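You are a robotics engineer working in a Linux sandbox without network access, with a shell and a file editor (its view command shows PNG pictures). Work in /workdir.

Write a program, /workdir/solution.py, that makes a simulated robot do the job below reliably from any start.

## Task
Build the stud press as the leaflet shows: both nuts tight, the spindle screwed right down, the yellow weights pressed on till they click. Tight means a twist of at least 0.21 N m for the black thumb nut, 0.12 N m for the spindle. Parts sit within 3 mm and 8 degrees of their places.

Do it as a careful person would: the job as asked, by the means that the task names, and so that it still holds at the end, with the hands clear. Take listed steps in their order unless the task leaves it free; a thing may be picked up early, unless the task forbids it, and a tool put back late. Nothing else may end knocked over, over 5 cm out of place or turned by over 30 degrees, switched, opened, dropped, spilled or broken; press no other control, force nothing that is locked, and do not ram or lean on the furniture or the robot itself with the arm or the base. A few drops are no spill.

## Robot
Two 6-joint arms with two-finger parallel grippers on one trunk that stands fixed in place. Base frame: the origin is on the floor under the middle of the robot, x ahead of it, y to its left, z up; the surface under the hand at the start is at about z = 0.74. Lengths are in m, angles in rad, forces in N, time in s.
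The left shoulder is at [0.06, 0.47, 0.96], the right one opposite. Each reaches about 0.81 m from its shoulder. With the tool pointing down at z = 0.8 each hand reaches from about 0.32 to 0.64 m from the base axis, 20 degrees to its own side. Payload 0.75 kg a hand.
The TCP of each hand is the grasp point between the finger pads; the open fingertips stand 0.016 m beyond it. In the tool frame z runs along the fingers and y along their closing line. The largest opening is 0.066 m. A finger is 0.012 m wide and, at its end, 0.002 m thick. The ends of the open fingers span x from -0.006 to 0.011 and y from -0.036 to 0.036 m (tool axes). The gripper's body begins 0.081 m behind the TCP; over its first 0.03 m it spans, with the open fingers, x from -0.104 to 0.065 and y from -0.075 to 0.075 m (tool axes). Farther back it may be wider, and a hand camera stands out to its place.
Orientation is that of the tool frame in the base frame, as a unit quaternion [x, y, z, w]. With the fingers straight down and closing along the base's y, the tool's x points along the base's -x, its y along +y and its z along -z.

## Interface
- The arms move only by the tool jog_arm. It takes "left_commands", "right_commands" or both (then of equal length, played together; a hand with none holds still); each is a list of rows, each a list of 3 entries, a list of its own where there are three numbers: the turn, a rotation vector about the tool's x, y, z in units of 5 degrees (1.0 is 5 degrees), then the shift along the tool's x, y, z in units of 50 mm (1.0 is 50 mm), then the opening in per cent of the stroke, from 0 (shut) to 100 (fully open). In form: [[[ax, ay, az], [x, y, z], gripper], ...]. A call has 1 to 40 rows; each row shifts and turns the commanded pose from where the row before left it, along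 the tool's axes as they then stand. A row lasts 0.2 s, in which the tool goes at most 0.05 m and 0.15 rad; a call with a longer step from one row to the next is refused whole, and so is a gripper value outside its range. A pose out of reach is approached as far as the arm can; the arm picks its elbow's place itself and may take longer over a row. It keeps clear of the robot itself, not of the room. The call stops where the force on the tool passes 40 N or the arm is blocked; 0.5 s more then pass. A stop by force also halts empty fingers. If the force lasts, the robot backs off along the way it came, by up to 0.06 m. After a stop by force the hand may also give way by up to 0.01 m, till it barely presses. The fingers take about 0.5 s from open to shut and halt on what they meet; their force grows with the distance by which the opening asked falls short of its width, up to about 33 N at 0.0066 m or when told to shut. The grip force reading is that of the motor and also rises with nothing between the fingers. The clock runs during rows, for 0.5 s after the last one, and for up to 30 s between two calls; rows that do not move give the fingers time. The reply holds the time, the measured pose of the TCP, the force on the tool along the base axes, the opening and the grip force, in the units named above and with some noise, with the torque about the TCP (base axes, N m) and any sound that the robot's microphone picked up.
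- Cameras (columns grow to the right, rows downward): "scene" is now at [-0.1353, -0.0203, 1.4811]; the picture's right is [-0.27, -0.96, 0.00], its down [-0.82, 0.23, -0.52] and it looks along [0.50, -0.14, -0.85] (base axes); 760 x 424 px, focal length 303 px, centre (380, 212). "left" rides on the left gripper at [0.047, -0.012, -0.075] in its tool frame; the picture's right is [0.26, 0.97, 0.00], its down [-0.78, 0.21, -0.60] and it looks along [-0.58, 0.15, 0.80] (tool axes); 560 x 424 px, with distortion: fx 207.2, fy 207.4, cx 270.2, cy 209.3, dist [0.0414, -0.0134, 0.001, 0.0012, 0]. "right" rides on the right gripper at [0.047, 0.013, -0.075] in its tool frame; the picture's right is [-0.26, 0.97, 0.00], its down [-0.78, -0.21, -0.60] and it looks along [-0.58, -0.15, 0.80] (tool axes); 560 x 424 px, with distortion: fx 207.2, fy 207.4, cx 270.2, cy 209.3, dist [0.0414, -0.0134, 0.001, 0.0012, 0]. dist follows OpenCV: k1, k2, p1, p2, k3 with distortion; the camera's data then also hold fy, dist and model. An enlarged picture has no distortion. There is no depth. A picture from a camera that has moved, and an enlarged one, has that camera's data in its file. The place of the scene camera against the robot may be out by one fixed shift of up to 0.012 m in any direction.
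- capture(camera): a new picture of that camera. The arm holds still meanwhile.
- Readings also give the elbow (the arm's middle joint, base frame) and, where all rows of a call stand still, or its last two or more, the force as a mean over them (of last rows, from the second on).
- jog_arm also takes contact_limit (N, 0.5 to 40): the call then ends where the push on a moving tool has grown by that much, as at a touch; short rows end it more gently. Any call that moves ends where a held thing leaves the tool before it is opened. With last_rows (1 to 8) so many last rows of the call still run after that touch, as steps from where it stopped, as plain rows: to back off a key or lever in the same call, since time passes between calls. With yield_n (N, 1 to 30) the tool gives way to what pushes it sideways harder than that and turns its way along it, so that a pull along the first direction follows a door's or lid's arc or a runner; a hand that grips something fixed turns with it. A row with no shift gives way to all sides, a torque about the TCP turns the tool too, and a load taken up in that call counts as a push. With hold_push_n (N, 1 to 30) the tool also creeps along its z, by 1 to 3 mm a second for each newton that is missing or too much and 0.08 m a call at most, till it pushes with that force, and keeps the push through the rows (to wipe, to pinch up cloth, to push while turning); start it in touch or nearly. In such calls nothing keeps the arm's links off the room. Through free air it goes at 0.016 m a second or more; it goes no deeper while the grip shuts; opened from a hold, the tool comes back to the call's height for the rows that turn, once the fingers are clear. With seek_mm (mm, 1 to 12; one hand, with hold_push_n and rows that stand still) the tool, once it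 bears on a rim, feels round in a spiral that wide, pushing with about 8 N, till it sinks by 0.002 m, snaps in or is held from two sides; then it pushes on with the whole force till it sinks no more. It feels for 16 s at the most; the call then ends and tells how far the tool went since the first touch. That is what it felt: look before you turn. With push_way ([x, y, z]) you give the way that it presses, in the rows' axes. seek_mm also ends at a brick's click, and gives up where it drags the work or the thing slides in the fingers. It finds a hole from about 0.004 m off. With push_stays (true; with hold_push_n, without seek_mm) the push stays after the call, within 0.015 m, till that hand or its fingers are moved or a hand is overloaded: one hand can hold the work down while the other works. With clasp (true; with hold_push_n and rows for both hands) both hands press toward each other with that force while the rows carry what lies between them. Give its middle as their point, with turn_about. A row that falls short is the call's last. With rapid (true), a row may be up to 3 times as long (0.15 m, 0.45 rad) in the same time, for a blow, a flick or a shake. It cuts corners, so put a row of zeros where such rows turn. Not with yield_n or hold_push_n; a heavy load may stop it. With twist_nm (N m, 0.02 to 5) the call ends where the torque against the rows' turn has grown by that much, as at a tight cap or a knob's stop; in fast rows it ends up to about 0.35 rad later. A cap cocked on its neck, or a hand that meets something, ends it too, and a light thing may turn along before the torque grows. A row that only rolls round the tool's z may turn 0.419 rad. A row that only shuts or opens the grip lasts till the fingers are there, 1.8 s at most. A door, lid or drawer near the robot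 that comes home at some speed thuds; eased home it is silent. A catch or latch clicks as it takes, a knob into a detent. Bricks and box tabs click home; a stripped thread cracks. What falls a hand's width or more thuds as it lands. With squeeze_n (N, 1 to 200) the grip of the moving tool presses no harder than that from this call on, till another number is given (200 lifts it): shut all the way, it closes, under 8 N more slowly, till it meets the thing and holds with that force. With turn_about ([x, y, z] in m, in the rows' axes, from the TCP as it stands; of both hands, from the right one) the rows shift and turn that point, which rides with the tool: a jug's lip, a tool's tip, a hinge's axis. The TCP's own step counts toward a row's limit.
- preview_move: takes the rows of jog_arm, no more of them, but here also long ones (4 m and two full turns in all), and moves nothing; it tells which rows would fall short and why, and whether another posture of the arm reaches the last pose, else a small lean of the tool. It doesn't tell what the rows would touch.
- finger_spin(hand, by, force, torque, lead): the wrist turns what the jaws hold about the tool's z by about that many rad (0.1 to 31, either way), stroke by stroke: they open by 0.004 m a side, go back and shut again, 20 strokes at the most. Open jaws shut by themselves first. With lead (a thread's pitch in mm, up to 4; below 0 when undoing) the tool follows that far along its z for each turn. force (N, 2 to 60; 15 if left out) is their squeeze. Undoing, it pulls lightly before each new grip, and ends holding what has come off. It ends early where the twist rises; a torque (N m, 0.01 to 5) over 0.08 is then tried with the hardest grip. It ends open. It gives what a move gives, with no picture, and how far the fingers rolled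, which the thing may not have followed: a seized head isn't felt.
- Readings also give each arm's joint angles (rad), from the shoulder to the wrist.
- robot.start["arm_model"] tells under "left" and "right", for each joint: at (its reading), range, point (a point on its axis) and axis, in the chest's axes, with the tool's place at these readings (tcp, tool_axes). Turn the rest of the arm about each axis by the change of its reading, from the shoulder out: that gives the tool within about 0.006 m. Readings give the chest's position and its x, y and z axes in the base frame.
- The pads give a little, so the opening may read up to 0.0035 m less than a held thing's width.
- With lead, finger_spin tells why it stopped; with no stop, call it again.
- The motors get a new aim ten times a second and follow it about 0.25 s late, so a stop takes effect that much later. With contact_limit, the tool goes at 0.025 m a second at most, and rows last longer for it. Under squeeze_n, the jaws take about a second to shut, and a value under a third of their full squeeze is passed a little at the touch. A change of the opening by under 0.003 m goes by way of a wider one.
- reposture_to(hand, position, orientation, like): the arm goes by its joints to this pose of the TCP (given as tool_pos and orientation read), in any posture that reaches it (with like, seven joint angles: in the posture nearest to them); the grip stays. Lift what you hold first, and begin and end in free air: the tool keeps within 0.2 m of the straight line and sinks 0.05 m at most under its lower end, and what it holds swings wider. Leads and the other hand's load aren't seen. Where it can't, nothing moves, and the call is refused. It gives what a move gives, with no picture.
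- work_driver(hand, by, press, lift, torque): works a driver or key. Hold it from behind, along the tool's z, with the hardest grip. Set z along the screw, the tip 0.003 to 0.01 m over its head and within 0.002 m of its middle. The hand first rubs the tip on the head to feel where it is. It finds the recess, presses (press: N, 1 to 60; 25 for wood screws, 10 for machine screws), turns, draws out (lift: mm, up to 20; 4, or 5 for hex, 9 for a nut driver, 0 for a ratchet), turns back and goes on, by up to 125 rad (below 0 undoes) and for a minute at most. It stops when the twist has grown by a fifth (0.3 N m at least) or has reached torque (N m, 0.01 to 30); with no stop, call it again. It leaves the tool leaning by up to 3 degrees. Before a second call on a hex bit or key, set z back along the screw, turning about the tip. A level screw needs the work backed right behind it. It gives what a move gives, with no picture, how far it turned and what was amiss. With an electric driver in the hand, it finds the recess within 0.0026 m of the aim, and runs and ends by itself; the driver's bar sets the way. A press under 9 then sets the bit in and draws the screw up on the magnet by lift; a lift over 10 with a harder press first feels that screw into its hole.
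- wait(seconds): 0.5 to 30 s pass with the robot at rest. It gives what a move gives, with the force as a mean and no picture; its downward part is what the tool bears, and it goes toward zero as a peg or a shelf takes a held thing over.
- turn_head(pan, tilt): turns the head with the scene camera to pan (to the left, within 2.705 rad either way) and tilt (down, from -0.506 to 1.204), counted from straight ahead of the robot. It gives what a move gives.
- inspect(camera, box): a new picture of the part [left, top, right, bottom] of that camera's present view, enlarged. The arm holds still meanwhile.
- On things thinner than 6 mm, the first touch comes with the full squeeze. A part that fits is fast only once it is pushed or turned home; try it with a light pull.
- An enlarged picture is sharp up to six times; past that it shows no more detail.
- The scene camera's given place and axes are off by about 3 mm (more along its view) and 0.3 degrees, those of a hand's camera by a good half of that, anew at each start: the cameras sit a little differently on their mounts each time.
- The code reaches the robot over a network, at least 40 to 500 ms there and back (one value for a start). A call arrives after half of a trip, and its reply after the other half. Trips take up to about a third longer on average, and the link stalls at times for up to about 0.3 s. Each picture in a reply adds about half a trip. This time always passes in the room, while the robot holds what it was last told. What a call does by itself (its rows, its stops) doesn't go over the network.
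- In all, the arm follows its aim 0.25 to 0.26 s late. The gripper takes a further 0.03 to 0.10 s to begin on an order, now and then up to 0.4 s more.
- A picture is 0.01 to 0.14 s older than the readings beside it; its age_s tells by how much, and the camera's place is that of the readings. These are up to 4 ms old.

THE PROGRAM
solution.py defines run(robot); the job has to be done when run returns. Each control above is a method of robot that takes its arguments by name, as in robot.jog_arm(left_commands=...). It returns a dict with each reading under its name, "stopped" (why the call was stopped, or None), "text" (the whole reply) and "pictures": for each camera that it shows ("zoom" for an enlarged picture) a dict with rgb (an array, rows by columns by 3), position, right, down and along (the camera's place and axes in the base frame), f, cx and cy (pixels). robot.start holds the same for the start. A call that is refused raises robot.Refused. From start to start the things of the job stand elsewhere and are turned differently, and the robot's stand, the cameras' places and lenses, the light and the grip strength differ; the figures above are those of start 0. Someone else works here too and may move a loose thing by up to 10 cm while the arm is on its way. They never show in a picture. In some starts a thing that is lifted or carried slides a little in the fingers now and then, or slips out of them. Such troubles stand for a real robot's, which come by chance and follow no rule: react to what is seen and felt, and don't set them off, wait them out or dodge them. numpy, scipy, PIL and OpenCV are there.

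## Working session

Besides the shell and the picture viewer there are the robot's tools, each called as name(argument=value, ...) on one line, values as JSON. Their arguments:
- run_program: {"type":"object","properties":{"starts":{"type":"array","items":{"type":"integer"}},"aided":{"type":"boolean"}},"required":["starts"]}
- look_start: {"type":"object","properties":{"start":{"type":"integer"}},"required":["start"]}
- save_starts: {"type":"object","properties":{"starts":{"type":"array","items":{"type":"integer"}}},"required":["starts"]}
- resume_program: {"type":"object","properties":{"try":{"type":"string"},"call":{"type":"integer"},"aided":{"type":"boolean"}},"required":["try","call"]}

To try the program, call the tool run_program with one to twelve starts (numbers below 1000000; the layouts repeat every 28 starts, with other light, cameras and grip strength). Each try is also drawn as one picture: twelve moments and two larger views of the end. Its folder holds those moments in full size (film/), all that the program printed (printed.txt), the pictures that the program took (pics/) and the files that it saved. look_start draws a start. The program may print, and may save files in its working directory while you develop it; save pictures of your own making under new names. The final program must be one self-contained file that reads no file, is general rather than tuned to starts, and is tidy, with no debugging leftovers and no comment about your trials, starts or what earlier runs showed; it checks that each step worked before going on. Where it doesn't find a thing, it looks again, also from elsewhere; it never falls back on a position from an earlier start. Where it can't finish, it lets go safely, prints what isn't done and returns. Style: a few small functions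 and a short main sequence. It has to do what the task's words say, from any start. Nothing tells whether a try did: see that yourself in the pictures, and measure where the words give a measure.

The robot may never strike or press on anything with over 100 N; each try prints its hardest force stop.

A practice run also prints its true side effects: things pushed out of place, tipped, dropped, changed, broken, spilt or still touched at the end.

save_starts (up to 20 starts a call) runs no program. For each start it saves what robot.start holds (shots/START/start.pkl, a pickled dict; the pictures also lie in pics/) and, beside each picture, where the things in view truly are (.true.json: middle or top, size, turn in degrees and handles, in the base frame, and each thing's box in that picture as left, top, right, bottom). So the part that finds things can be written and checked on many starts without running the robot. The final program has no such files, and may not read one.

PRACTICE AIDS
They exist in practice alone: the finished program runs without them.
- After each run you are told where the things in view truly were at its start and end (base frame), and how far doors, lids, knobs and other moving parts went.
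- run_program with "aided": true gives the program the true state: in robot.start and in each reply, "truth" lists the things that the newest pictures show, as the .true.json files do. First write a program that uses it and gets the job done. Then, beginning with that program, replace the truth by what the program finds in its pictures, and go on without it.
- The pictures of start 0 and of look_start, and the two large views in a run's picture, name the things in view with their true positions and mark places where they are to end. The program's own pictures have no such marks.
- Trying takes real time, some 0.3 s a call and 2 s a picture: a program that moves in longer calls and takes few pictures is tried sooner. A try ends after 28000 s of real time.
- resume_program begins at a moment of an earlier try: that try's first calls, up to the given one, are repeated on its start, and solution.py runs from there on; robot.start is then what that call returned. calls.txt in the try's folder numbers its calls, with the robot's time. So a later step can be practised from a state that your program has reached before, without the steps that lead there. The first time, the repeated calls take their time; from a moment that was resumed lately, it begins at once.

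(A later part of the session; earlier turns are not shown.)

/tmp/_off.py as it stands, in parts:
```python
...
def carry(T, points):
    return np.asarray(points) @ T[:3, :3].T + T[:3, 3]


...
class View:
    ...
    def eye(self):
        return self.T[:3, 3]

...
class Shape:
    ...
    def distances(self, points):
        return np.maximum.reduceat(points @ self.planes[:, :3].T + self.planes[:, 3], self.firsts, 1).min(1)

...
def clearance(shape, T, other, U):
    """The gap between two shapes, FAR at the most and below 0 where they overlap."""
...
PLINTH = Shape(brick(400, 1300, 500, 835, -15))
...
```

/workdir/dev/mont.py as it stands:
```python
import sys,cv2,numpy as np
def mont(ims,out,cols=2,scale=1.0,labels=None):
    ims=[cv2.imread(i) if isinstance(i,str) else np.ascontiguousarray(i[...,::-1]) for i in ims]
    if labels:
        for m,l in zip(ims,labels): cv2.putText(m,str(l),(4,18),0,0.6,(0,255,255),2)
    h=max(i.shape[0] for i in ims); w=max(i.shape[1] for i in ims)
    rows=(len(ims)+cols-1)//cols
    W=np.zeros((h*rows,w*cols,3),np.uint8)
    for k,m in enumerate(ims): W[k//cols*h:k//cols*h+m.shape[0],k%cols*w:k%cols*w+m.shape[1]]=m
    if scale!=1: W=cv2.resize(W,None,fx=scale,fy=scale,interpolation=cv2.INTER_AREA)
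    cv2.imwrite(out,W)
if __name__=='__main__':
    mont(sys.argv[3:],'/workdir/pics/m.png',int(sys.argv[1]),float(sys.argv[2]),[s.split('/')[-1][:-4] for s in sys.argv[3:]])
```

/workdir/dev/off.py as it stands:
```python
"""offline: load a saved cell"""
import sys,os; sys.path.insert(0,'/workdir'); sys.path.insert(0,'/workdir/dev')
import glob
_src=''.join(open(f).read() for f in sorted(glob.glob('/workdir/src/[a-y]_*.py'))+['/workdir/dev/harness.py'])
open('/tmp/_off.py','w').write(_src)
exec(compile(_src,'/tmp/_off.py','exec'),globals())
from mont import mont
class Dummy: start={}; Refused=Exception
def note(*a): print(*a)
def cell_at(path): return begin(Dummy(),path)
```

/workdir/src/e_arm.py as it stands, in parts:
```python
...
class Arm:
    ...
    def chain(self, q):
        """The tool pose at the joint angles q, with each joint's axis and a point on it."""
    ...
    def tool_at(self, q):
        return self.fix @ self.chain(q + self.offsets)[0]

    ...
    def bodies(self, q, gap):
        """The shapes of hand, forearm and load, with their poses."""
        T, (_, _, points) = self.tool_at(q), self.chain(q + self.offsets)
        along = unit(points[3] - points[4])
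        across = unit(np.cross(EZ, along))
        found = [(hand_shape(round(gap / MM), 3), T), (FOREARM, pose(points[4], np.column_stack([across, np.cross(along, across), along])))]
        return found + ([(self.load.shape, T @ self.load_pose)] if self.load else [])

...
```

View /workdir/pics/leaf1.png

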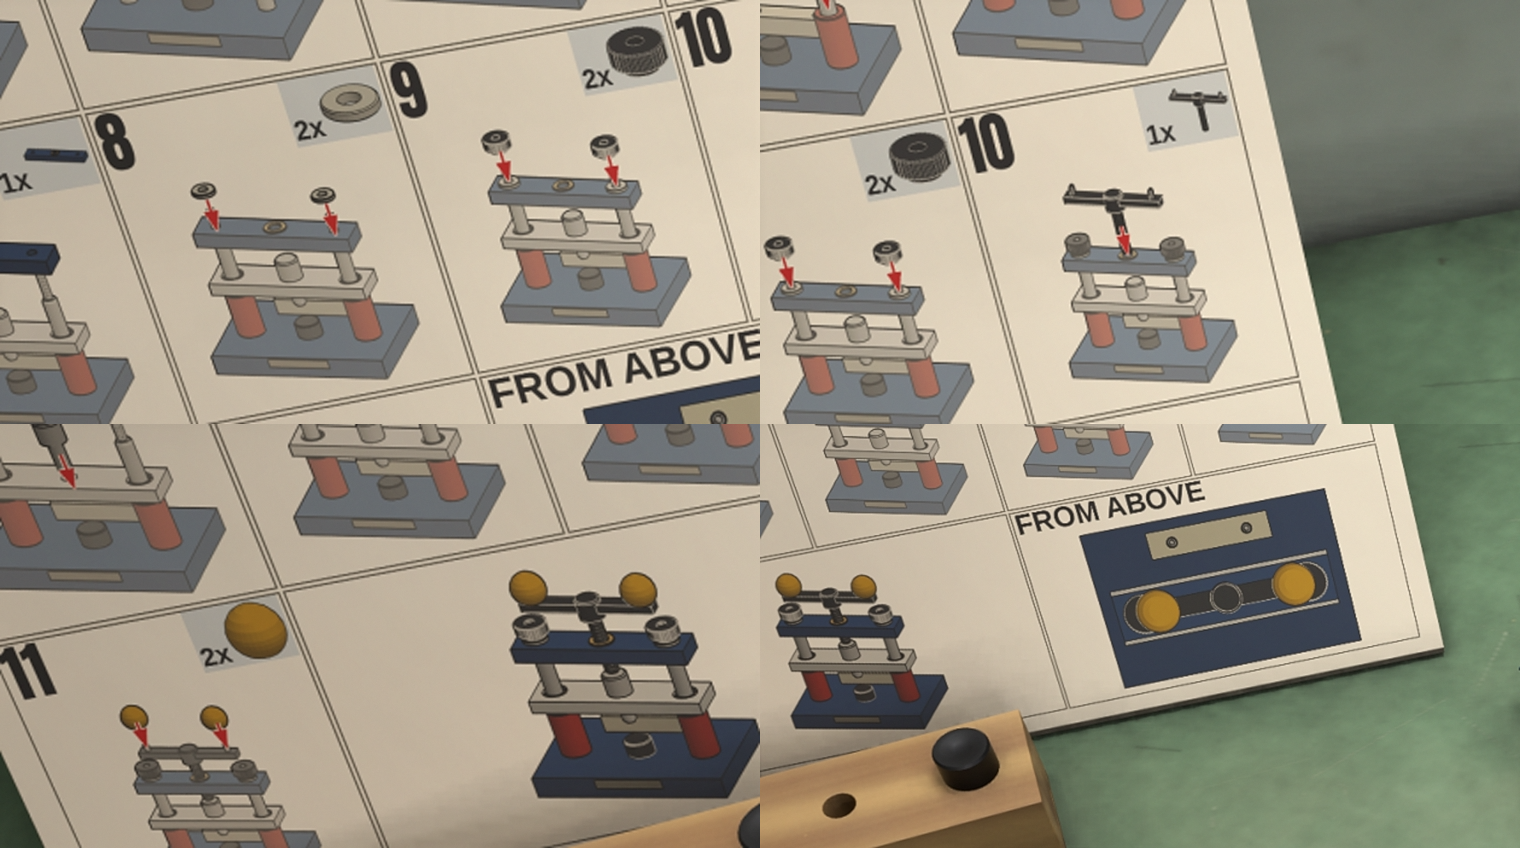

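```bash
cd /workdir; python3 dev/mont.py 1 1 runs/026_start13/v0812*.jpg runs/026_start13/v0813*.jpg runs/026_start13/v0829*.jpg 2>&1 | tail -3; ./py -c "
import pickle,numpy as np
np.set_printoptions(precision=2,suppress=True,linewidth=170)
P=pickle.load(open('runs/026_start13/plays.pkl','rb'))
for p in P:
    if 808<=p['call']<=828: print(p['call'],p['tool'][:3,3]*1000,p['F'],p['T'],len(p['rows']),p['o'])
"
```

```text
809 [480.43 331.23 864.86] [ 0.2 -0.6 -4.9] [-0.01 -0.06  0.  ] 4 {}
810 [315.98 -18.94 953.53] [ 2.7 -5.7 -1.2] [0.03 0.04 0.  ] 18 {}
814 [314.94 -13.03 950.32] [ 2.4 -9.7  1.9] [-0.23 -0.02 -0.01] 1 {}
815 [314.6  -10.26 949.81] [ 2.2 -8.2  0.4] [-0.19 -0.06  0.  ] 1 {}
816 [314.66  -9.03 950.01] [ 2.5 -8.   0.6] [-0.15 -0.09 -0.02] 1 {}
817 [313.6   -3.53 956.78] [-2.7  4.3 -2.9] [-0.05  0.05  0.03] 1 {}
818 [314.8   -4.78 949.77] [ 3.6 -5.5 -2. ] [ 0.04  0.05 -0.01] 1 {}
819 [313.05  -3.54 951.43] [-1.1  2.6 -3.1] [-0.02 -0.13  0.03] 1 {}
820 [313.9   -4.99 949.57] [ 3.1 -5.9  1.3] [ 0.06  0.03 -0.04] 1 {}
821 [313.17  -3.59 949.58] [-0.2 -0.1 -2.8] [-0.1  -0.08 -0.02] 1 {}
822 [312.81  -4.82 949.89] [-0.7  0.9 -3.3] [ 0.   -0.03 -0.02] 1 {}
823 [314.25  -7.91 949.14] [ 0.6 -1.8  1.9] [-0.07 -0.06 -0.05] 10 {'hold_push_n': 3, 'push_way': [np.float64(0.15524727689239345), np.float64(-0.04246681646739454), np.float64(0.98696243723691)]}
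824 [314.27  -7.91 949.13] [ 1.1 -2.8  5. ] [ 0.06  0.01 -0.04] 10 {'hold_push_n': 6, 'push_way': [np.float64(0.16774508229519167), np.float64(-0.02344636995005528), np.float64(0.985551548678173)]}
825 [314.27  -7.9  948.02] [ 1.1 -1.9  1.5] [0.07 0.   0.05] 1 {}
826 [314.27  -7.82 947.93] [ 0.4 -2.1  1.1] [ 0.06  0.   -0.01] 1 {}
827 [314.36  -6.97 961.91] [-0.7  2.5 -1.7] [-0.02 -0.03  0.05] 2 {}
```

View /workdir/pics/m.png

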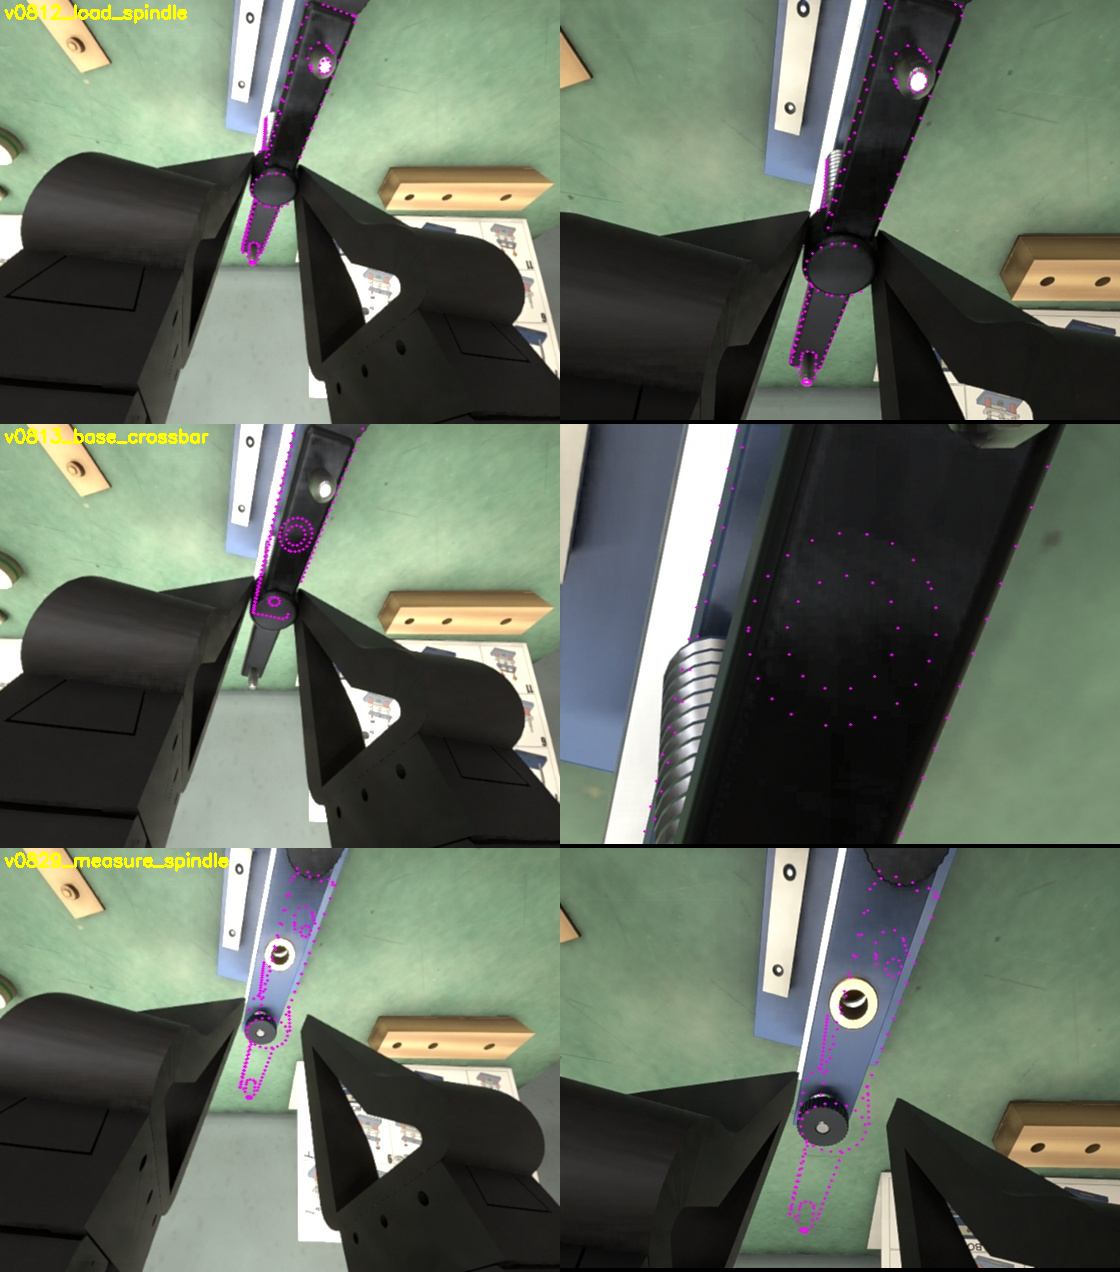

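```bash
cd /workdir; cat runs/026_start13/printed.txt | tail -20 | cut -c1-400; grep -E "more|turned|final" runs/026_start13/log.txt | cut -c1-140 | sed -n 1,48p; ./py -c "
import pickle,numpy as np
np.set_printoptions(precision=1,suppress=True,linewidth=170)
P=pickle.load(open('runs/026_start13/plays.pkl','rb'))
for p in P:
    if 796<=p['call']<=818 and p['arm']=='left': print(p['call'],np.round(p['q'],2),(p['c']-p['q'])*1000,p['sag']*1000,len(p['rows']),p['said'][:100])
"
```

```text
numpy/_core/fromnumeric.py:3860: RuntimeWarning: Mean of empty slice.
  return _methods._mean(a, axis=axis, dtype=dtype,
numpy/_core/_methods.py:136: RuntimeWarning: invalid value encountered in divide
  ret = um.true_divide(
numpy/_core/_methods.py:144: RuntimeWarning: invalid value encountered in divide
  ret = ret.dtype.type(ret / rcount)
Traceback (most recent call last):
  File "solution.py", line 1752, in run
    if step.kind in THREADED: screw(cell,arm,thing,step)
                              ~~~~~^^^^^^^^^^^^^^^^^^^^^
  File "solution.py", line 1638, in screw
    arm.move(raised(arm.tool, 0.02), stride=0.01)
    ~~~~~~~~^^^^^^^^^^^^^^^^^^^^^^^^^^^^^^^^^^^^^
  File "solution.py", line 745, in move
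    raise Trouble(f"the {self.name} hand can't reach there")
<run_path>.Trouble: the left hand can't reach there
[ 566  779.3] turned right [367.22 -16.92 907.71] F [-1.2 -2.2  2.6] T [-170.   20.   40.] gap 27.0 None
[ 576  796.7] turned right [367.07 -18.43 905.56] F [-4.6 -2.8  0.3] T [  20. -130.   40.] gap 27.0 None
[ 583  812.5] turned right [367.34 -17.09 905.42] F [-0.6  0.7 -0.2] T [-60.  90.  60.] gap 27.1 None
[ 590  827.5] turned right [367.21 -17.09 903.72] F [-0.9  0.8  0.3] T [-60.  80.  70.] gap 26.7 None
[ 597  842.2] turned right [367.36 -17.49 902.33] F [-3.8 -3.3 -0.1] T [190. -50.  90.] gap 27.0 None
[ 604  857.7] turned right [367.56 -16.72 901.68] F [ 2.5  3.1 -0.4] T [ 10. -40.  70.] gap 26.5 None
[ 612  874.3] turned right [367.51 -17.75 901.09] F [1.4 1.  1.9] T [ -70.   80. -150.] gap 26.3 stopped in row 18 (right hand): the torque 
[ 613  876.1] more right [367.53 -17.72 901.1 ] F [1.2 1.9 2.7] T [ 20.  70. 150.] gap 26.3 None
[ 616  878.8] more right [367.46 -17.83 901.  ] F [1.4 1.8 1.4] T [-40.  60. 110.] gap 26.3 None
[ 619  881.6] more right [367.4  -17.94 901.11] F [-0.6 -1.  -0.8] T [-130.  -30.  190.] gap 26.3 None
[ 622  884.3] more right [367.57 -17.92 901.08] F [2.4 0.8 1.7] T [-110.   80.  240.] gap 26.3 None
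[ 625  887.1] more right [367.27 -18.15 901.17] F [-0.9 -2.1 -2. ] T [  40. -100.  210.] gap 26.3 None
[ 628  889.8] more right [367.58 -18.23 901.23] F [1.9 1.6 2.9] T [-120.  130.  290.] gap 26.3 None
[ 631  892.5] more right [367.17 -18.06 901.08] F [1.6 2.1 1.9] T [-80. 140. 280.] gap 26.4 None
[ 634  895.3] more right [366.86 -17.84 901.01] F [1.4 1.7 2.2] T [-110.  160.  320.] gap 26.4 None
[ 637  898.1] more right [366.69 -18.13 900.83] F [-1.7 -3.9 -2.4] T [  60. -120.  270.] gap 26.5 None
[ 640  900.8] more right [366.08 -17.59 901.03] F [1.7 2.8 2.4] T [-90.  80. 260.] gap 26.6 None
[ 643  903.6] more right [365.47 -17.11 900.8 ] F [1.9 2.9 3.2] T [-110.  160.  270.] gap 26.8 None
[ 646  906.3] more right [364.94 -16.57 901.05] F [1.  1.4 1.7] T [-60.  50. 220.] gap 26.9 None
[ 649  909.0] more right [364.82 -16.35 900.94] F [-1.3 -2.7 -3.9] T [ 10. -20.  70.] gap 26.4 None
[ 652  911.8] more right [364.36 -15.62 900.87] F [ 0.1  2.1 -2.5] T [-50. 110. 120.] gap 26.4 None
[ 655  914.5] more right [364.03 -14.79 901.13] F [ 0.2  2.2 -1.8] T [ 10. 120. 150.] gap 26.1 None
[ 658  917.3] more right [363.82 -14.19 901.18] F [ 1.2  3.  -1.2] T [-100.  130.  170.] gap 26.1 None
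[ 664  921.7] final height 2.3247074884606977 -93.0044005206697
[ 717  997.5] turned right [254.84  11.05 907.78] F [1.1 2.  5. ] T [-100.   40.   80.] gap 26.2 None
[ 728 1017.3] turned right [255.16   9.09 907.11] F [ 1.8  1.6 -4.4] T [-70.  20.  80.] gap 26.1 None
[ 737 1033.0] turned right [254.85  10.47 905.33] F [ 1.  -1.7  1.3] T [-20. 220.  50.] gap 26.5 None
[ 745 1048.1] turned right [255.18  10.01 904.88] F [1.  1.9 0.4] T [-80. 200.  40.] gap 26.3 None
[ 752 1062.1] turned right [254.87   9.9  905.14] F [-0.1  0.4 -0.1] T [-80. 130.  40.] gap 26.3 None
[ 760 1076.7] turned right [255.15   9.39 901.25] F [-2.  -3.8 -0.5] T [ 60. 280.  60.] gap 26.1 None
[ 767 1090.6] turned right [254.36   9.64 900.41] F [0.7 2.3 2. ] T [ -70.  -90. -170.] gap 26.4 stopped in row 16 (right hand): the torque 
[ 768 1092.4] more right [254.25   9.65 900.41] F [-0.4 -2.1 -0.7] T [120.  50. 160.] gap 26.4 None
[ 771 1095.1] more right [254.11   9.45 900.45] F [1.1 1.3 0.8] T [ 20.  80. 190.] gap 26.4 None
[ 774 1097.8] more right [254.21   9.46 900.37] F [0.1 1.3 0.6] T [-30.  10. 210.] gap 26.4 None
[ 777 1100.5] more right [253.83   9.33 900.4 ] F [-0.9 -2.7 -0.3] T [140.  30. 240.] gap 26.5 None
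[ 780 1103.2] more right [253.35   9.2  900.12] F [-1.  -2.2 -0.5] T [ 70.  20. 270.] gap 26.5 None
[ 783 1106.0] more right [252.96   9.1  900.15] F [-0.4 -2.5  0. ] T [160.  40. 200.] gap 26.5 None
[ 786 1108.8] more right [252.65   9.1  900.12] F [ 0.5 -0.2  2.1] T [-200.   40.  260.] gap 26.6 None
[ 789 1111.5] more right [251.82   8.77 900.09] F [0.  0.4 2.3] T [-40.  60. 230.] gap 26.7 None
[ 795 1115.4] final height 1.0970881980220115 -42.03160707753956
[ 870 1224.1] turned left [314.81  -9.07 945.91] F [ 3.3 -5.6  0.7] T [10. 30. 60.] gap 0.0 None
797 [ 0.4  0.3  1.8 -0.1  0.9  0.3] [-21.7  81.  -12.3  11.6 -64.9 -30.6] [-29.   32.5  59.8  14.2 -93.7 -47.7] 22 left joints allow a turn about the tool's z of: [3.316, -2.618]
800 [ 0.4  0.5  1.8 -0.1  0.8  0.3] [ -7.6  83.6 -38.6   2.4 -59.3 -20.7] [-21.3  52.4   9.9  14.7 -73.9 -41.2] 5 left joints allow a turn about the tool's z of: [3.316, -2.618]
803 [ 0.4  0.5  1.8 -0.2  0.8  0.4] [-10.2  82.8 -39.5   6.9 -53.1 -26.6] [-16.4  62.  -12.6   9.4 -62.7 -32.6] 1 left joints allow a turn about the tool's z of: [3.316, -2.618]
804 [ 0.4  0.5  1.8 -0.2  0.8  0.4] [-16.3  64.1 -21.5   7.5 -58.6 -27.1] [-16.3  63.3 -16.6   9.6 -61.3 -32.7] 1 left joints allow a turn about the tool's z of: [3.316, -2.618]
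805 [ 0.4  0.5  1.8 -0.2  0.8  0.4] [-16.5  64.4 -23.7   8.6 -57.1 -27.7] [-16.3  63.3 -20.6   9.9 -59.6 -32.7] 1 left joints allow a turn about the tool's z of: [3.316, -2.618]
806 [ 0.4  0.5  1.8 -0.2  0.8  0.4] [-16.5  64.4 -23.7   8.6 -57.1 -27.7] [-16.3  63.3 -20.6   9.9 -59.6 -32.7] 2 left joints allow a turn about the tool's z of: [3.316, -2.618]
809 [ 0.4  0.4  1.8 -0.2  0.9  0.3] [-16.   52.3 -35.8  13.2 -53.3 -37.6] [-16.3  63.3 -20.6   9.9 -59.6 -32.7] 4 left joints allow a turn about the tool's z of: [3.316, -2.618]
810 [ 1.1  0.7  0.9 -0.2  1.4  0.8] [-22.5 -23.8  81.9  20.2 -89.5 -14.1] [-16.3  65.9 -23.1   9.8 -58.4 -31.9] 18 left joints allow a turn about the tool's z of: [3.84, -2.094]
814 [ 1.1  0.7  1.  -0.2  1.4  0.8] [-32.3 -25.2  85.2  17.5 -80.4 -19.1] [-23.4  21.2  33.3  18.1 -74.5 -24.9] 1 left joints allow a turn about the tool's z of: [3.84, -2.094]
815 [ 1.1  0.7  1.  -0.2  1.4  0.8] [-31.2 -26.8  83.5  23.  -81.4 -24.8] [-24.2  13.5  43.5  18.8 -74.9 -25. ] 1 left joints allow a turn about the tool's z of: [3.84, -2.094]
816 [ 1.1  0.7  1.  -0.2  1.4  0.8] [-30.7 -29.5  85.2  23.5 -81.5 -25.5] [-24.6   7.2  50.8  19.  -75.5 -25. ] 1 left joints allow a turn about the tool's z of: [3.84, -2.094]
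817 [ 1.1  0.7  0.9 -0.2  1.5  0.8] [-21.4 -19.6  77.7  15.9 -97.3 -23.1] [-24.7   1.9  56.6  19.3 -75.9 -25. ] 1 left joints allow a turn about the tool's z of: [3.84, -2.094]
818 [ 1.1  0.7  1.  -0.2  1.4  0.8] [ -15.7  -36.1   98.4   19.1 -106.2  -17.8] [-22.5   0.3  64.6  19.3 -82.3 -23. ] 1 left joints allow a turn about the tool's z of: [3.84, -2.094]
```

```bash
cd /workdir; ./py -c "
import pickle,numpy as np
np.set_printoptions(precision=0,suppress=True,linewidth=170)
P=pickle.load(open('runs/026_start13/plays.pkl','rb'))
for name in ('left','right'):
  print(name)
  for p in P:
    if p['arm']==name and (len(p['rows'])>14 or p['o'] or not p['ok']): print(p['call'],np.round(p['q']*100),(p['c']-p['q'])*1000,p['sag']*1000,len(p['rows']),list(p['o']),p['ok'],p['said'][:60] if 'reach' in p['said'] else '')
" | cut -c1-190 | head -90; cat dev/rec.py
```

```text
left
95 [ 59.  69. 127.  -4. 119.  -3.] [ 12. -28.  10. -12.  -9.   4.] [  0. -17. -12.   0.   2.   0.] 23 [] True 
108 [109.  83. 113.  -5. 117. 103.] [ 1. -4.  1.  7. -6. -6.] [ -1. -15. -10.  -3.  -2.  -1.] 16 [] True 
161 [ 116.   91.   85.   -6.  138. -232.] [  -5.   45.   46.    1. -101.   -1.] [ -2. -15.  -2.   8.  -1. -11.] 40 [] True 
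175 [  1. -61. 198.  -3. 174.  -8.] [-3.  4. -8. -4. -1.  2.] [  0. -24.   7.   6.  -9.  -7.] 39 [] True 
339 [ 14.  18. 234.  -4.  74.  -6.] [-0.  3. -5. -1.  6. -6.] [ 1.  2. -8. -2. -7. -5.] 18 [] True 
351 [ 114.   63.  112.  -15.  131. -231.] [ 2. -7. -5. -1.  2. -5.] [ -2.  -5. -12.  -9.   7.   3.] 36 [] True 
388 [  90.   22.  220. -105.   57.  173.] [ -23.  106.   16. -147.  -90.  156.] [ -3. -22.  -2.   1.  -8.   0.] 40 [] True 
402 [ 133.   46.  187. -150.   60. -123.] [-2. -4.  4. -5. -3.  6.] [ -4. -12.  -6.   6.  -1. -12.] 37 [] True 
423 [ 61.  20. 213. -10.  79. -96.] [-31.  90.  -1.  12. -81. -49.] [-11.  -7.   4. -32. -13.  33.] 27 [] True 
442 [ 109.   74.   92.   -2.  146. -240.] [ -9.  17.  79.  23. -97. -38.] [-20.  76. -18.  19. -70. -57.] 25 [] True 
461 [  5. -63. 196.  -4. 176.  -6.] [-45.  41.  66.   5. -96. -48.] [-13.  -3.  66.  22. -85. -38.] 36 [] True 
797 [ 36.  32. 182. -14.  89.  32.] [-22.  81. -12.  12. -65. -31.] [-29.  32.  60.  14. -94. -48.] 22 [] True 
810 [115.  69.  90. -20. 145.  81.] [-22. -24.  82.  20. -89. -14.] [-16.  66. -23.  10. -58. -32.] 18 [] True 
823 [115.  64. 100. -19. 140.  82.] [-21. -24.  66.  21. -66. -26.] [-22. -12.  76.  21. -92. -22.] 10 ['hold_push_n', 'push_way'] True 
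824 [115.  64. 101. -19. 139.  82.] [-22.  -9.  71.  22. -86. -22.] [-22. -12.  76.  21. -92. -22.] 10 ['hold_push_n', 'push_way'] True 
831 [  2. -64. 198.  -2. 175.  -6.] [-22.  50.  59.  -4. -93. -41.] [-22. -12.  77.  21. -89. -22.] 20 [] True 
838 [115.  67.  83. -16. 155.  80.] [-25.  -4.  98.  21. -91. -22.] [-22.  35.  59.   4. -94. -30.] 21 [] True 
842 [  2. -65. 200.  -3. 174.  -6.] [-33.  53.  57.  -3. -92. -43.] [-27. -11.  95.  15. -97. -25.] 20 [] True 
849 [114.  67.  84. -16. 155.  80.] [-24.   0.  88.  20. -89. -16.] [-27.  37.  65.   2. -97. -32.] 21 [] True 
853 [  2. -63. 199.  -3. 174.  -5.] [-32.  45.  58.  -3. -89. -44.] [-28.  -4.  84.  13. -94. -23.] 20 [] True 
860 [ 110.   79.   72.   -7.  164. -238.] [-24.  -5.  86.  22. -95. -33.] [-27.  34.  62.   1. -93. -32.] 36 [] True 
870 [ 109.   72.   87.   -4.  153. -305.] [ -27.  -16.   55.   21.  -55. 3780.] [-28.  -4.  72.  19. -83. -30.] 13 ['twist_nm', 'hold_push_n'] True left hand out of reach, approached as far 
right
176 [ 93.  49. 179. -64.  88. 193.] [ -3. -17.   8. -25.   3.  20.] [  0. -17. -12.   0.   2.   0.] 28 [] True 
209 [116.  81. 125. -57. 104. 173.] [ 3.  3. -6. -1. -7.  7.] [ -2. -17. -13.  -2.   1.   2.] 15 [] True 
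215 [ 89.  40. 193. -64.  93. 215.] [-7.  2. -4.  0. -1.  1.] [ -2. -18. -10.  -1.  -3.   4.] 15 [] True 
229 [109.  31. 161.  34.  78. -63.] [ 3. -2. -2. 10. -7. -6.] [  0.  -9. -11.  -3.  -0.   4.] 31 [] True 
247 [109.  55. 176.  61.  42. -96.] [  6.   2.  -2.  -4. -11.   4.] [ -1. -16. -14.   5.  -5.   0.] 15 [] True 
253 [ 47.  72. 132.   1. 106.  53.] [ 0. -2. -6.  1.  1.  6.] [ -1. -12. -14.   3.  -3.   3.] 25 [] True 
268 [ 96.  75.  85.   4. 151. 150.] [  1. -28.   8.   1.  -9.   6.] [  1. -20.  -7.   1.  -5.   4.] 17 [] True 
299 [ 53.  27. 212.  10.  82.  52.] [ 6. -4.  6.  4. -8. -3.] [ -2. -23.  -7.   0.  -3.   1.] 17 [] True 
316 [112.  66. 104.  16. 146. 113.] [  2.  -2. -27.   3.   6.   6.] [  1. -13.  -3.   6.  -3.  -1.] 16 [] True 
338 [ -0. -60. 196.   1. 173.   4.] [ -4. -14.   6.  -3.  -2.   1.] [ -1. -21.  -5.   4.  -6.   0.] 22 [] True 
462 [ 80.  27. 211.   1.  73.  61.] [-1. -1. -2.  2.  0.  0.] [ 0. -8. -5.  2. -6.  5.] 23 [] True 
497 [ 83.  22. 218.  11.  81.  57.] [ 6.  1. -1.  7. -4. -7.] [  1. -21.  -9.   2.  -1.  -1.] 16 [] True 
526 [ 73.  71. 134.   1. 106.  78.] [-2. -6. -1.  2. -1. -5.] [ -2. -17. -14.   4.   2.  -0.] 15 [] True 
548 [ 97.  78.  87.   2. 148. 126.] [ -3.  -9. -18.   5.   0.  -5.] [ -3. -23. -19.   3.   5.   1.] 10 ['hold_push_n', 'push_way'] True 
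549 [ 97.  78.  87.   2. 148. 126.] [ -3. -23. -18.   4.   5.   1.] [ -3. -23. -19.   3.   5.   1.] 10 ['hold_push_n', 'push_way'] True 
555 [  97.   76.   84.    1.  151. -267.] [  4. -49.   6.   2.  -7.  -0.] [ -3. -23. -19.   3.   5.   1.] 40 [] True 
566 [ 97.  75.  93.   1. 141. 289.] [ -6. -34. -37.  -2.  33.  13.] [ -3. -32. -11.  -1.   4.   2.] 23 ['twist_nm', 'hold_push_n'] True 
570 [  97.   75.   93.    1.  141. -285.] [ -2. -35. -10.  -1.   8. -20.] [ -3. -32. -11.  -1.   4.   2.] 15 [] True 
576 [ 97.  75.  93.   0. 142. 290.] [ -4. -33. -14.  -5.   5.   8.] [ -3. -32. -11.  -4.   3.   3.] 24 ['twist_nm'] True 
580 [  97.   75.   93.    1.  142. -285.] [ -3. -34. -10.  -6.   5.  -9.] [ -3. -32. -11.  -4.   3.   3.] 15 [] True 
583 [ 97.  75.  93.   1. 141. 289.] [ -4. -36.  -9.  -7.   7.   9.] [ -3. -32. -11.  -4.   3.   3.] 24 ['twist_nm'] True 
587 [  97.   75.   93.    0.  141. -287.] [ -4. -37.  -9.  -3.   6. -14.] [ -3. -32. -11.  -4.   3.   3.] 15 [] True 
590 [ 97.  76.  93.   1. 141. 289.] [ -5. -39.  -9.  -8.   7.   9.] [ -3. -32. -11.  -4.   3.   3.] 24 ['twist_nm'] True 
594 [  97.   76.   93.    0.  141. -286.] [ -4. -39. -11.  -3.   7. -15.] [ -3. -32. -11.  -4.   3.   3.] 15 [] True 
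597 [ 97.  76.  93.   1. 141. 288.] [ -4. -40. -11.  -9.   8.   8.] [ -3. -32. -11.  -4.   3.   3.] 24 ['twist_nm'] True 
601 [  97.   76.   93.    0.  141. -286.] [ -3. -41. -10.  -2.  10. -13.] [ -3. -32. -11.  -4.   3.   3.] 15 [] True 
604 [ 97.  76.  93.   1. 141. 289.] [ -4. -42. -11.  -6.  12.   7.] [ -3. -32. -11.  -4.   3.   3.] 24 ['twist_nm'] True 
608 [  97.   76.   93.    0.  141. -287.] [ -4. -42. -11.  -2.  12. -17.] [ -3. -32. -11.  -4.   3.   3.] 15 [] True 
612 [ 97.  76.  93.   1. 142. 109.] [  -2.  -36.   -7.   -6.    3. 1798.] [ -3. -32. -11.  -3.   3.   1.] 24 ['twist_nm'] False 
665 [ 94.  52. 172.   2.  88.  97.] [ -8. -31.   4. -13.  -4.   8.] [ -3. -32. -11.  -3.   3.   1.] 25 [] True 
701 [118.  66. 110.   3. 138. 146.] [ -8. -30. -16. -16.  11.   4.] [ -6. -44. -12. -13.   0.   3.] 10 ['hold_push_n', 'push_way'] True 
702 [118.  66. 110.   3. 138. 146.] [ -6. -44. -13. -13.   1.   3.] [ -6. -44. -12. -13.   0.   3.] 10 ['hold_push_n', 'push_way'] True 
708 [ 118.   61.  103.    0.  147. -251.] [   5.  -27.   61.   -9.  -78. -213.] [ -6. -44. -12. -13.   0.   3.] 40 [] True 
717 [119.  63. 114.   0. 133. 289.] [ -5. -32. -10. -14.   8.  10.] [ -6. -45. -19. -14.   7.   1.] 23 ['twist_nm', 'hold_push_n'] True 
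721 [ 119.   64.  114.    1.  133. -286.] [ -6. -52. -22. -16.   9. -18.] [ -6. -45. -19. -14.   7.   1.] 15 [] True 
728 [119.  63. 115.   0. 133. 289.] [ -6. -61. -21. -14.   1.   4.] [ -6. -45. -23. -14.   4.  -4.] 24 ['twist_nm'] True 
732 [ 119.   62.  114.    0.  133. -287.] [ -6. -56. -14. -15.   1. -15.] [ -6. -45. -23. -14.   4.  -4.] 15 [] True 
737 [119.  64. 114.   1. 134. 289.] [ -5. -38. -15. -16.  -4.   8.] [ -6. -46. -19. -14.   2.  -4.] 24 ['twist_nm'] True 
741 [ 119.   64.  114.    0.  133. -286.] [ -5. -38. -15. -13.   3. -15.] [ -6. -46. -19. -14.   2.  -4.] 15 [] True 
745 [119.  64. 113.  -0. 134. 289.] [ -7. -48. -17. -16.   2.   6.] [ -6. -46. -19. -13.   1.  -4.] 24 ['twist_nm'] True 
749 [ 119.   64.  113.    0.  134. -287.] [ -7. -47. -17. -16.   1.  -7.] [ -6. -46. -19. -13.   1.  -4.] 15 [] True 
752 [119.  64. 113.  -0. 134. 289.] [ -8. -48. -16. -15.  -1.  10.] [ -6. -46. -19. -13.   1.  -4.] 24 ['twist_nm'] True 
756 [ 119.   64.  113.   -0.  134. -286.] [ -7. -48. -14. -15.  -1. -17.] [ -6. -46. -19. -13.   1.  -4.] 15 [] True 
760 [119.  65. 113.   0. 135. 290.] [ -4. -39. -15. -17.  -7.   3.] [ -6. -47. -19. -13.  -1.  -1.] 24 ['twist_nm'] True 
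764 [ 119.   65.  113.   -0.  134. -285.] [ -5. -39. -15. -14.   1. -18.] [ -6. -47. -19. -13.  -1.  -1.] 15 [] True 
767 [119.  65. 113.   0. 135.  55.] [  -5.  -40.  -16.  -17.   -5. 2337.] [ -6. -47. -19. -13.  -1.  -1.] 24 ['twist_nm'] False 
796 [  6. -62. 194.  -4. 175.  10.] [-73. -17.  10.  40. -21. -59.] [ -6. -47. -19. -13.  -1.  -1.] 22 [] True 
import numpy as np
class Rec:
    """counts calls, keeps the latest truth"""
    def __init__(s,robot): s._r=robot; s.start=robot.start; s.Refused=robot.Refused; s.calls=0; s.clock=0; s.truth={}; s._t(robot.start)
    def _t(s,r):
        s.clock=r.get('clock',s.clock)
        for t in r.get('truth',[]):
            L=s.truth.setdefault(t['name'],[])
            L[:]=[u for u in L if np.hypot(*(np.array(u['centre'])-t['centre'])[:2])>0.012]+[t]
    def __getattr__(s,n):
        if n.startswith('__'): raise AttributeError(n)
        def f(**k):
            r=getattr(s._r,n)(**k); s.calls+=1; s._t(r); s.last=r; return r
        return f
```

```bash
cd /workdir; ./py -c "
import pickle,numpy as np
np.set_printoptions(precision=0,suppress=True,linewidth=170)
P=pickle.load(open('runs/026_start13/plays.pkl','rb'))
for p in P:
    if p['arm']=='left' and 386<=p['call']<=430: print(p['call'],np.round(p['q']*100),(p['c']-p['q'])*1000,p['sag']*1000,len(p['rows']),p['F'],p['said'][:80] if not p['said'].startswith('left joints') else '')
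" | cut -c1-220 | head -90; awk -F']' '{n=substr($1,2,4)+0; if(n>=387&&n<=423) print}' runs/026_start13/log.txt | cut -c1-170
```

```text
388 [  90.   22.  220. -105.   57.  173.] [ -23.  106.   16. -147.  -90.  156.] [ -3. -22.  -2.   1.  -8.   0.] 40 [ 1. -0.  2.] 
389 [  89.   33.  222. -119.   48.  187.] [ -9.   2.   0. -11.   0.   9.] [ -3. -22.  -2.   1.  -8.   0.] 3 [-1. -0.  2.] 
392 [  83.   51.  216. -159.   44.  221.] [ -9.  -0. -16.   1.  -1.  -2.] [ -3. -17.  -7.  -4.  -0.   2.] 5 [-2.  1.  2.] 
395 [  83.   51.  216. -156.   45.  219.] [ -3. -16.  -6.   8.  -1. -19.] [ -3. -16.  -6.   1.   2.  -4.] 1 [-0.  1. -1.] 
396 [  83.   51.  216. -155.   44.  217.] [ -4. -15.  -6.  -6.  -2.  -4.] [ -3. -16.  -6.   2.   0.  -6.] 1 [ 0.  0. -2.] 
397 [  83.   51.  216. -155.   44.  217.] [ -4. -15.  -6.  -6.   3.   2.] [ -3. -16.  -6.  -1.   1.  -4.] 1 [ 0. -1. -0.] 
398 [  83.   51.  216. -155.   44.  217.] [ -4. -15.  -6.  -8.   3.   2.] [ -3. -16.  -6.  -1.   1.  -4.] 2 [-0. -0. -0.] 
401 [  83.   37.  217. -130.   47.  189.] [-10. -25. -18.  14.   2. -23.] [ -3. -16.  -6.  -1.   1.  -4.] 4 [ 1.  0. -3.] 
402 [ 133.   46.  187. -150.   60. -123.] [-2. -4.  4. -5. -3.  6.] [ -4. -12.  -6.   6.  -1. -12.] 37 [ 0. -1.  0.] 
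406 [ 134.   48.  186. -152.   62. -119.] [-10.  -1.  -7. -11.   6.  10.] [ -6. -17.  -6.   1.   0.  -5.] 1 [-2.  1.  2.] 
407 [ 133.   48.  186. -153.   61. -119.] [-16. -32.  -6.  -4.  -3.   3.] [ -8. -17.  -6.  -1.   1.  -3.] 1 [-1. -2. -4.] 
408 [ 134.   48.  186. -153.   62. -119.] [-12. -16.  -6.  -8.   5.   5.] [ -9. -17.  -6.  -1.   1.  -3.] 1 [-1. -3. -2.] 
409 [ 134.   48.  186. -152.   61. -120.] [-19. -31.  -6.  -4.  -5.  -3.] [ -9. -17.  -6.  -2.   1.  -2.] 1 [-1. -2. -3.] 
410 [ 134.   48.  186. -154.   63. -118.] [-11.  -2.  -5.  -6.   5.   8.] [-10. -17.  -6.  -3.   1.  -1.] 1 [-2.  1.  2.] 
411 [ 133.   48.  186. -152.   61. -120.] [-18. -32.  -6.  -4.  -3.  -2.] [-10. -17.  -6.  -3.   1.  -0.] 1 [-1. -2. -4.] 
412 [ 134.   48.  186. -152.   62. -119.] [-12.  -3.  -6. -13.  10.  12.] [-11. -17.  -6.  -4.   1.   1.] 1 [-3.  1.  1.] 
413 [ 133.   48.  186. -151.   61. -121.] [-18. -33.  -5. -10.  -1.   5.] [-11. -17.  -6.  -6.   2.   2.] 1 [-1. -3. -4.] 
414 [ 134.   49.  186. -153.   63. -117.] [-15.  -3.  -6.  -4.  -0.  -1.] [-11. -17.  -6.  -8.   2.   4.] 1 [-2. -0.  1.] 
415 [ 134.   50.  186. -155.   64. -116.] [-12.  -3.  -5.  -6.   2.   1.] [-11. -17.  -6.  -8.   2.   4.] 1 [-2.  1.  1.] 
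416 [ 134.   50.  186. -155.   64. -115.] [-11.  -1.  -6.  -4.   2.   1.] [-11. -17.  -6.  -8.   2.   4.] 1 [-2. -1.  2.] 
417 [ 134.   51.  186. -156.   64. -114.] [ -25.   47.   22. -121.  -33.  132.] [-11. -17.  -6.  -8.   2.   4.] 6 [-1. -1.  1.] left hand out of reach, approached as far as the arm can: row 1 (row 1: the arm 
418 [ 133.   51.  186. -156.   64. -114.] [ -21.   46.   21. -119.  -33.  130.] [-11. -17.  -6.  -8.   2.   4.] 1 [-1.  0.  1.] 
419 [ 133.   51.  186. -156.   64. -114.] [ -21.   46.   21. -119.  -34.  130.] [-11. -17.  -6.  -8.   2.   4.] 1 [1. 0. 2.] 
420 [ 134.   43.  181. -140.   70. -134.] [ -12.    9.   26. -100.  -54.  113.] [-11. -17.  -6.  -8.   2.   4.] 3 [ 0.  1. -3.] 
423 [ 61.  20. 213. -10.  79. -96.] [-31.  90.  -1.  12. -81. -49.] [-11.  -7.   4. -32. -13.  33.] 27 [ 0. -1.  2.] 
426 [  60.   38.  215.   -7.   58. -100.] [-25.  95. -33.  22. -66. -63.] [-20.  42.  -5.  -3. -51. -20.] 7 [-3.  1.  1.] 
429 [  60.   39.  216.   -7.   55. -101.] [-19.  99. -22.  21. -63. -62.] [-20.  65. -15.  10. -58. -42.] 1 [ 1. -1.  2.] 
430 [  60.   40.  215.   -6.   57. -102.] [-14.  98. -39.  20. -57. -61.] [-20.  69. -20.  12. -58. -45.] 1 [-3.  2.  1.] 
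[ 387  536.0] measure ram plate [310.7   -5.5  811.07] lean 0.6 d [-0.18 -1.12  0.07] [ 0.25  0.55 -0.13] q 0.63 c 0.79/0.79
[ 387  536.0] height 0.07064037495285724
[ 387  536.0] saved s6
[ 387  536.0] STEP punch left 52.5
[ 391  548.1] measure punch [449.66 232.98 749.62] lean 88.5 d [ 3.77  0.3  -1.61] [ 0.09 -2.58 -1.34] q 0.43 c 0.50/0.98
[ 394  550.9] measure punch [449.61 233.36 750.31] lean 89.2 d [-0.05  0.38  0.68] [ 0.03 -0.69 -0.02] q 0.51 c 0.41/0.98
[ 400  556.1] measure punch [449.37 232.35 750.26] lean 89.4 d [-0.25 -1.01 -0.04] [-0.03 -0.15 -0.  ] q 0.57 c 0.37/0.93
[ 404  567.0] load punch [307.88  -6.17 829.55] lean 1.0 d [-1.22  0.1   1.54] [-0.01 -0.05 -0.02] q 0.50 
[ 405  567.0] base ram plate [310.87  -5.56 810.63] lean 0.4 d [ 0.17 -0.06 -0.44] [-0.11 -0.15  0.01] q 0.61 c 0.00/0.00
[ 413  576.5]   over 30.0 False [-1.96  0.24 30.05] [0.82 0.33 0.25] F [-1.3 -3.3 -3.5] T [ 20. -50. 150.] gap 21.1 
[ 414  577.6]   down [-0.02 -0.22 29.99] [ 0.24 -0.42  0.95] F [-1.5 -0.3  1.3] T [ 40.  70. 160.] gap 21.1 
[ 415  578.6]   down [ 0.88 -0.26 27.74] [ 0.16 -0.73  1.24] F [-2.4  1.   1.3] T [ 60. 100.  60.] gap 21.1 
[ 416  579.6]   down [ 0.95 -0.1  25.55] [ 0.3  -0.74  1.26] F [-2.4 -0.7  1.7] T [ 30.  50. 220.] gap 21.1 
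[ 417  580.6]   seat [ 1.21 -0.1  22.89] [ 0.37 -0.77  1.21] F [-1.3 -0.9  1.2] T [30. 40. 10.] gap 21.1 
[ 417  580.6] left hand out of reach, approached as far as the arm can: row 1 (row 1: the arm would meet the robot's body; short by 0.006 m and 0.0 rad) | left joints all
[ 422  584.1] measure punch [310.54  -5.7  789.16] lean 0.9 d [-0.21 -0.18 -3.48] [ 0.46  0.28 -0.  ] q 0.56 c 0.00/0.00
[ 422  584.1] height -3.4771010652425716
[ 422  584.1] saved s7
[ 422  584.1] STEP cross bar left 0.0
```

```bash
cd /workdir; cat > /tmp/a.py <<'E'
from off import *
cell=cell_at('026_start13/state_0422')
P=pickle.load(open('runs/026_start13/plays.pkl','rb'))
a=cell.arms[0]
for p in P:
    if p['call'] in (416,417):
        print(p['said'])
        T=a.tool_at(p['q']); print(T[:3,3],T[:3,:3])
        _,ax,pts=a.chain(p['q']+a.offsets); print(pts)
        for s,U in a.bodies(p['q'],0.021):
            c=carry(U,s.skin); k=c[:,0].argmin(); print(clearance(s,U,PLINTH,np.eye(4)), c[k], PLINTH.distances(c).min(), c[PLINTH.distances(c).argmin()])
E
./py /tmp/a.py 2>&1 | tail -40; grep -h "robot's body\|meet" runs/*/log.txt runs/*/printed.txt | cut -c1-200 | head; cat start0/pics/*scene.json | head -30; ls start0/pics shots/0
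```

```text
left joints allow a turn about the tool's z of: [1.92, -4.189]
[ 0.3  -0.    0.87] [[ 0.52 -0.47  0.72]
 [-0.28 -0.88 -0.37]
 [ 0.81 -0.01 -0.59]]
[[0.06 0.47 0.91]
 [0.06 0.47 0.96]
 [0.11 0.28 1.2 ]
 [0.14 0.14 1.05]
 [0.16 0.08 0.98]
 [0.23 0.04 0.92]]
-0.005764490381640064 [0.09 0.07 0.97] -0.005764490381639065 [0.17 0.04 0.83]
0.025 [0.08 0.24 1.17] 0.096207496661041 [0.16 0.08 0.93]
left hand out of reach, approached as far as the arm can: row 1 (row 1: the arm would meet the robot's body; short by 0.006 m and 0.0 rad) | left joints allow a turn about the tool's z of: [1.92, -4.189]
[ 0.3  -0.    0.86] [[ 0.52 -0.47  0.72]
 [-0.28 -0.88 -0.37]
 [ 0.81 -0.01 -0.59]]
[[0.06 0.47 0.91]
 [0.06 0.47 0.96]
 [0.11 0.28 1.19]
 [0.14 0.14 1.05]
 [0.16 0.08 0.98]
 [0.23 0.04 0.92]]
-0.008437841148421166 [0.09 0.07 0.97] -0.0084378411484195 [0.17 0.04 0.83]
0.025 [0.08 0.24 1.17] 0.09358046835575773 [0.16 0.08 0.93]
[ 369  564.8] left hand out of reach, approached as far as the arm can: row 1 (row 1: the arm would meet the robot's body; short by 0.004 m and 0.0 rad) | left joints allow a turn about the tool's z o
[ 417  580.6] left hand out of reach, approached as far as the arm can: row 1 (row 1: the arm would meet the robot's body; short by 0.006 m and 0.0 rad) | left joints allow a turn about the tool's z o
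{"position": [-0.1353, -0.0203, 1.4811], "right": [-0.2716, -0.9624, 0.0], "down": [-0.8209, 0.2317, -0.522], "along": [0.5024, -0.1418, -0.8529], "f": 303.1, "cx": 380.0, "cy": 212.0, "age_s": 0.016}shots/0:
pics
start.pkl

start0/pics:
000_left.json
000_left.png
000_right.json
000_right.png
000_scene.json
000_scene.png
```

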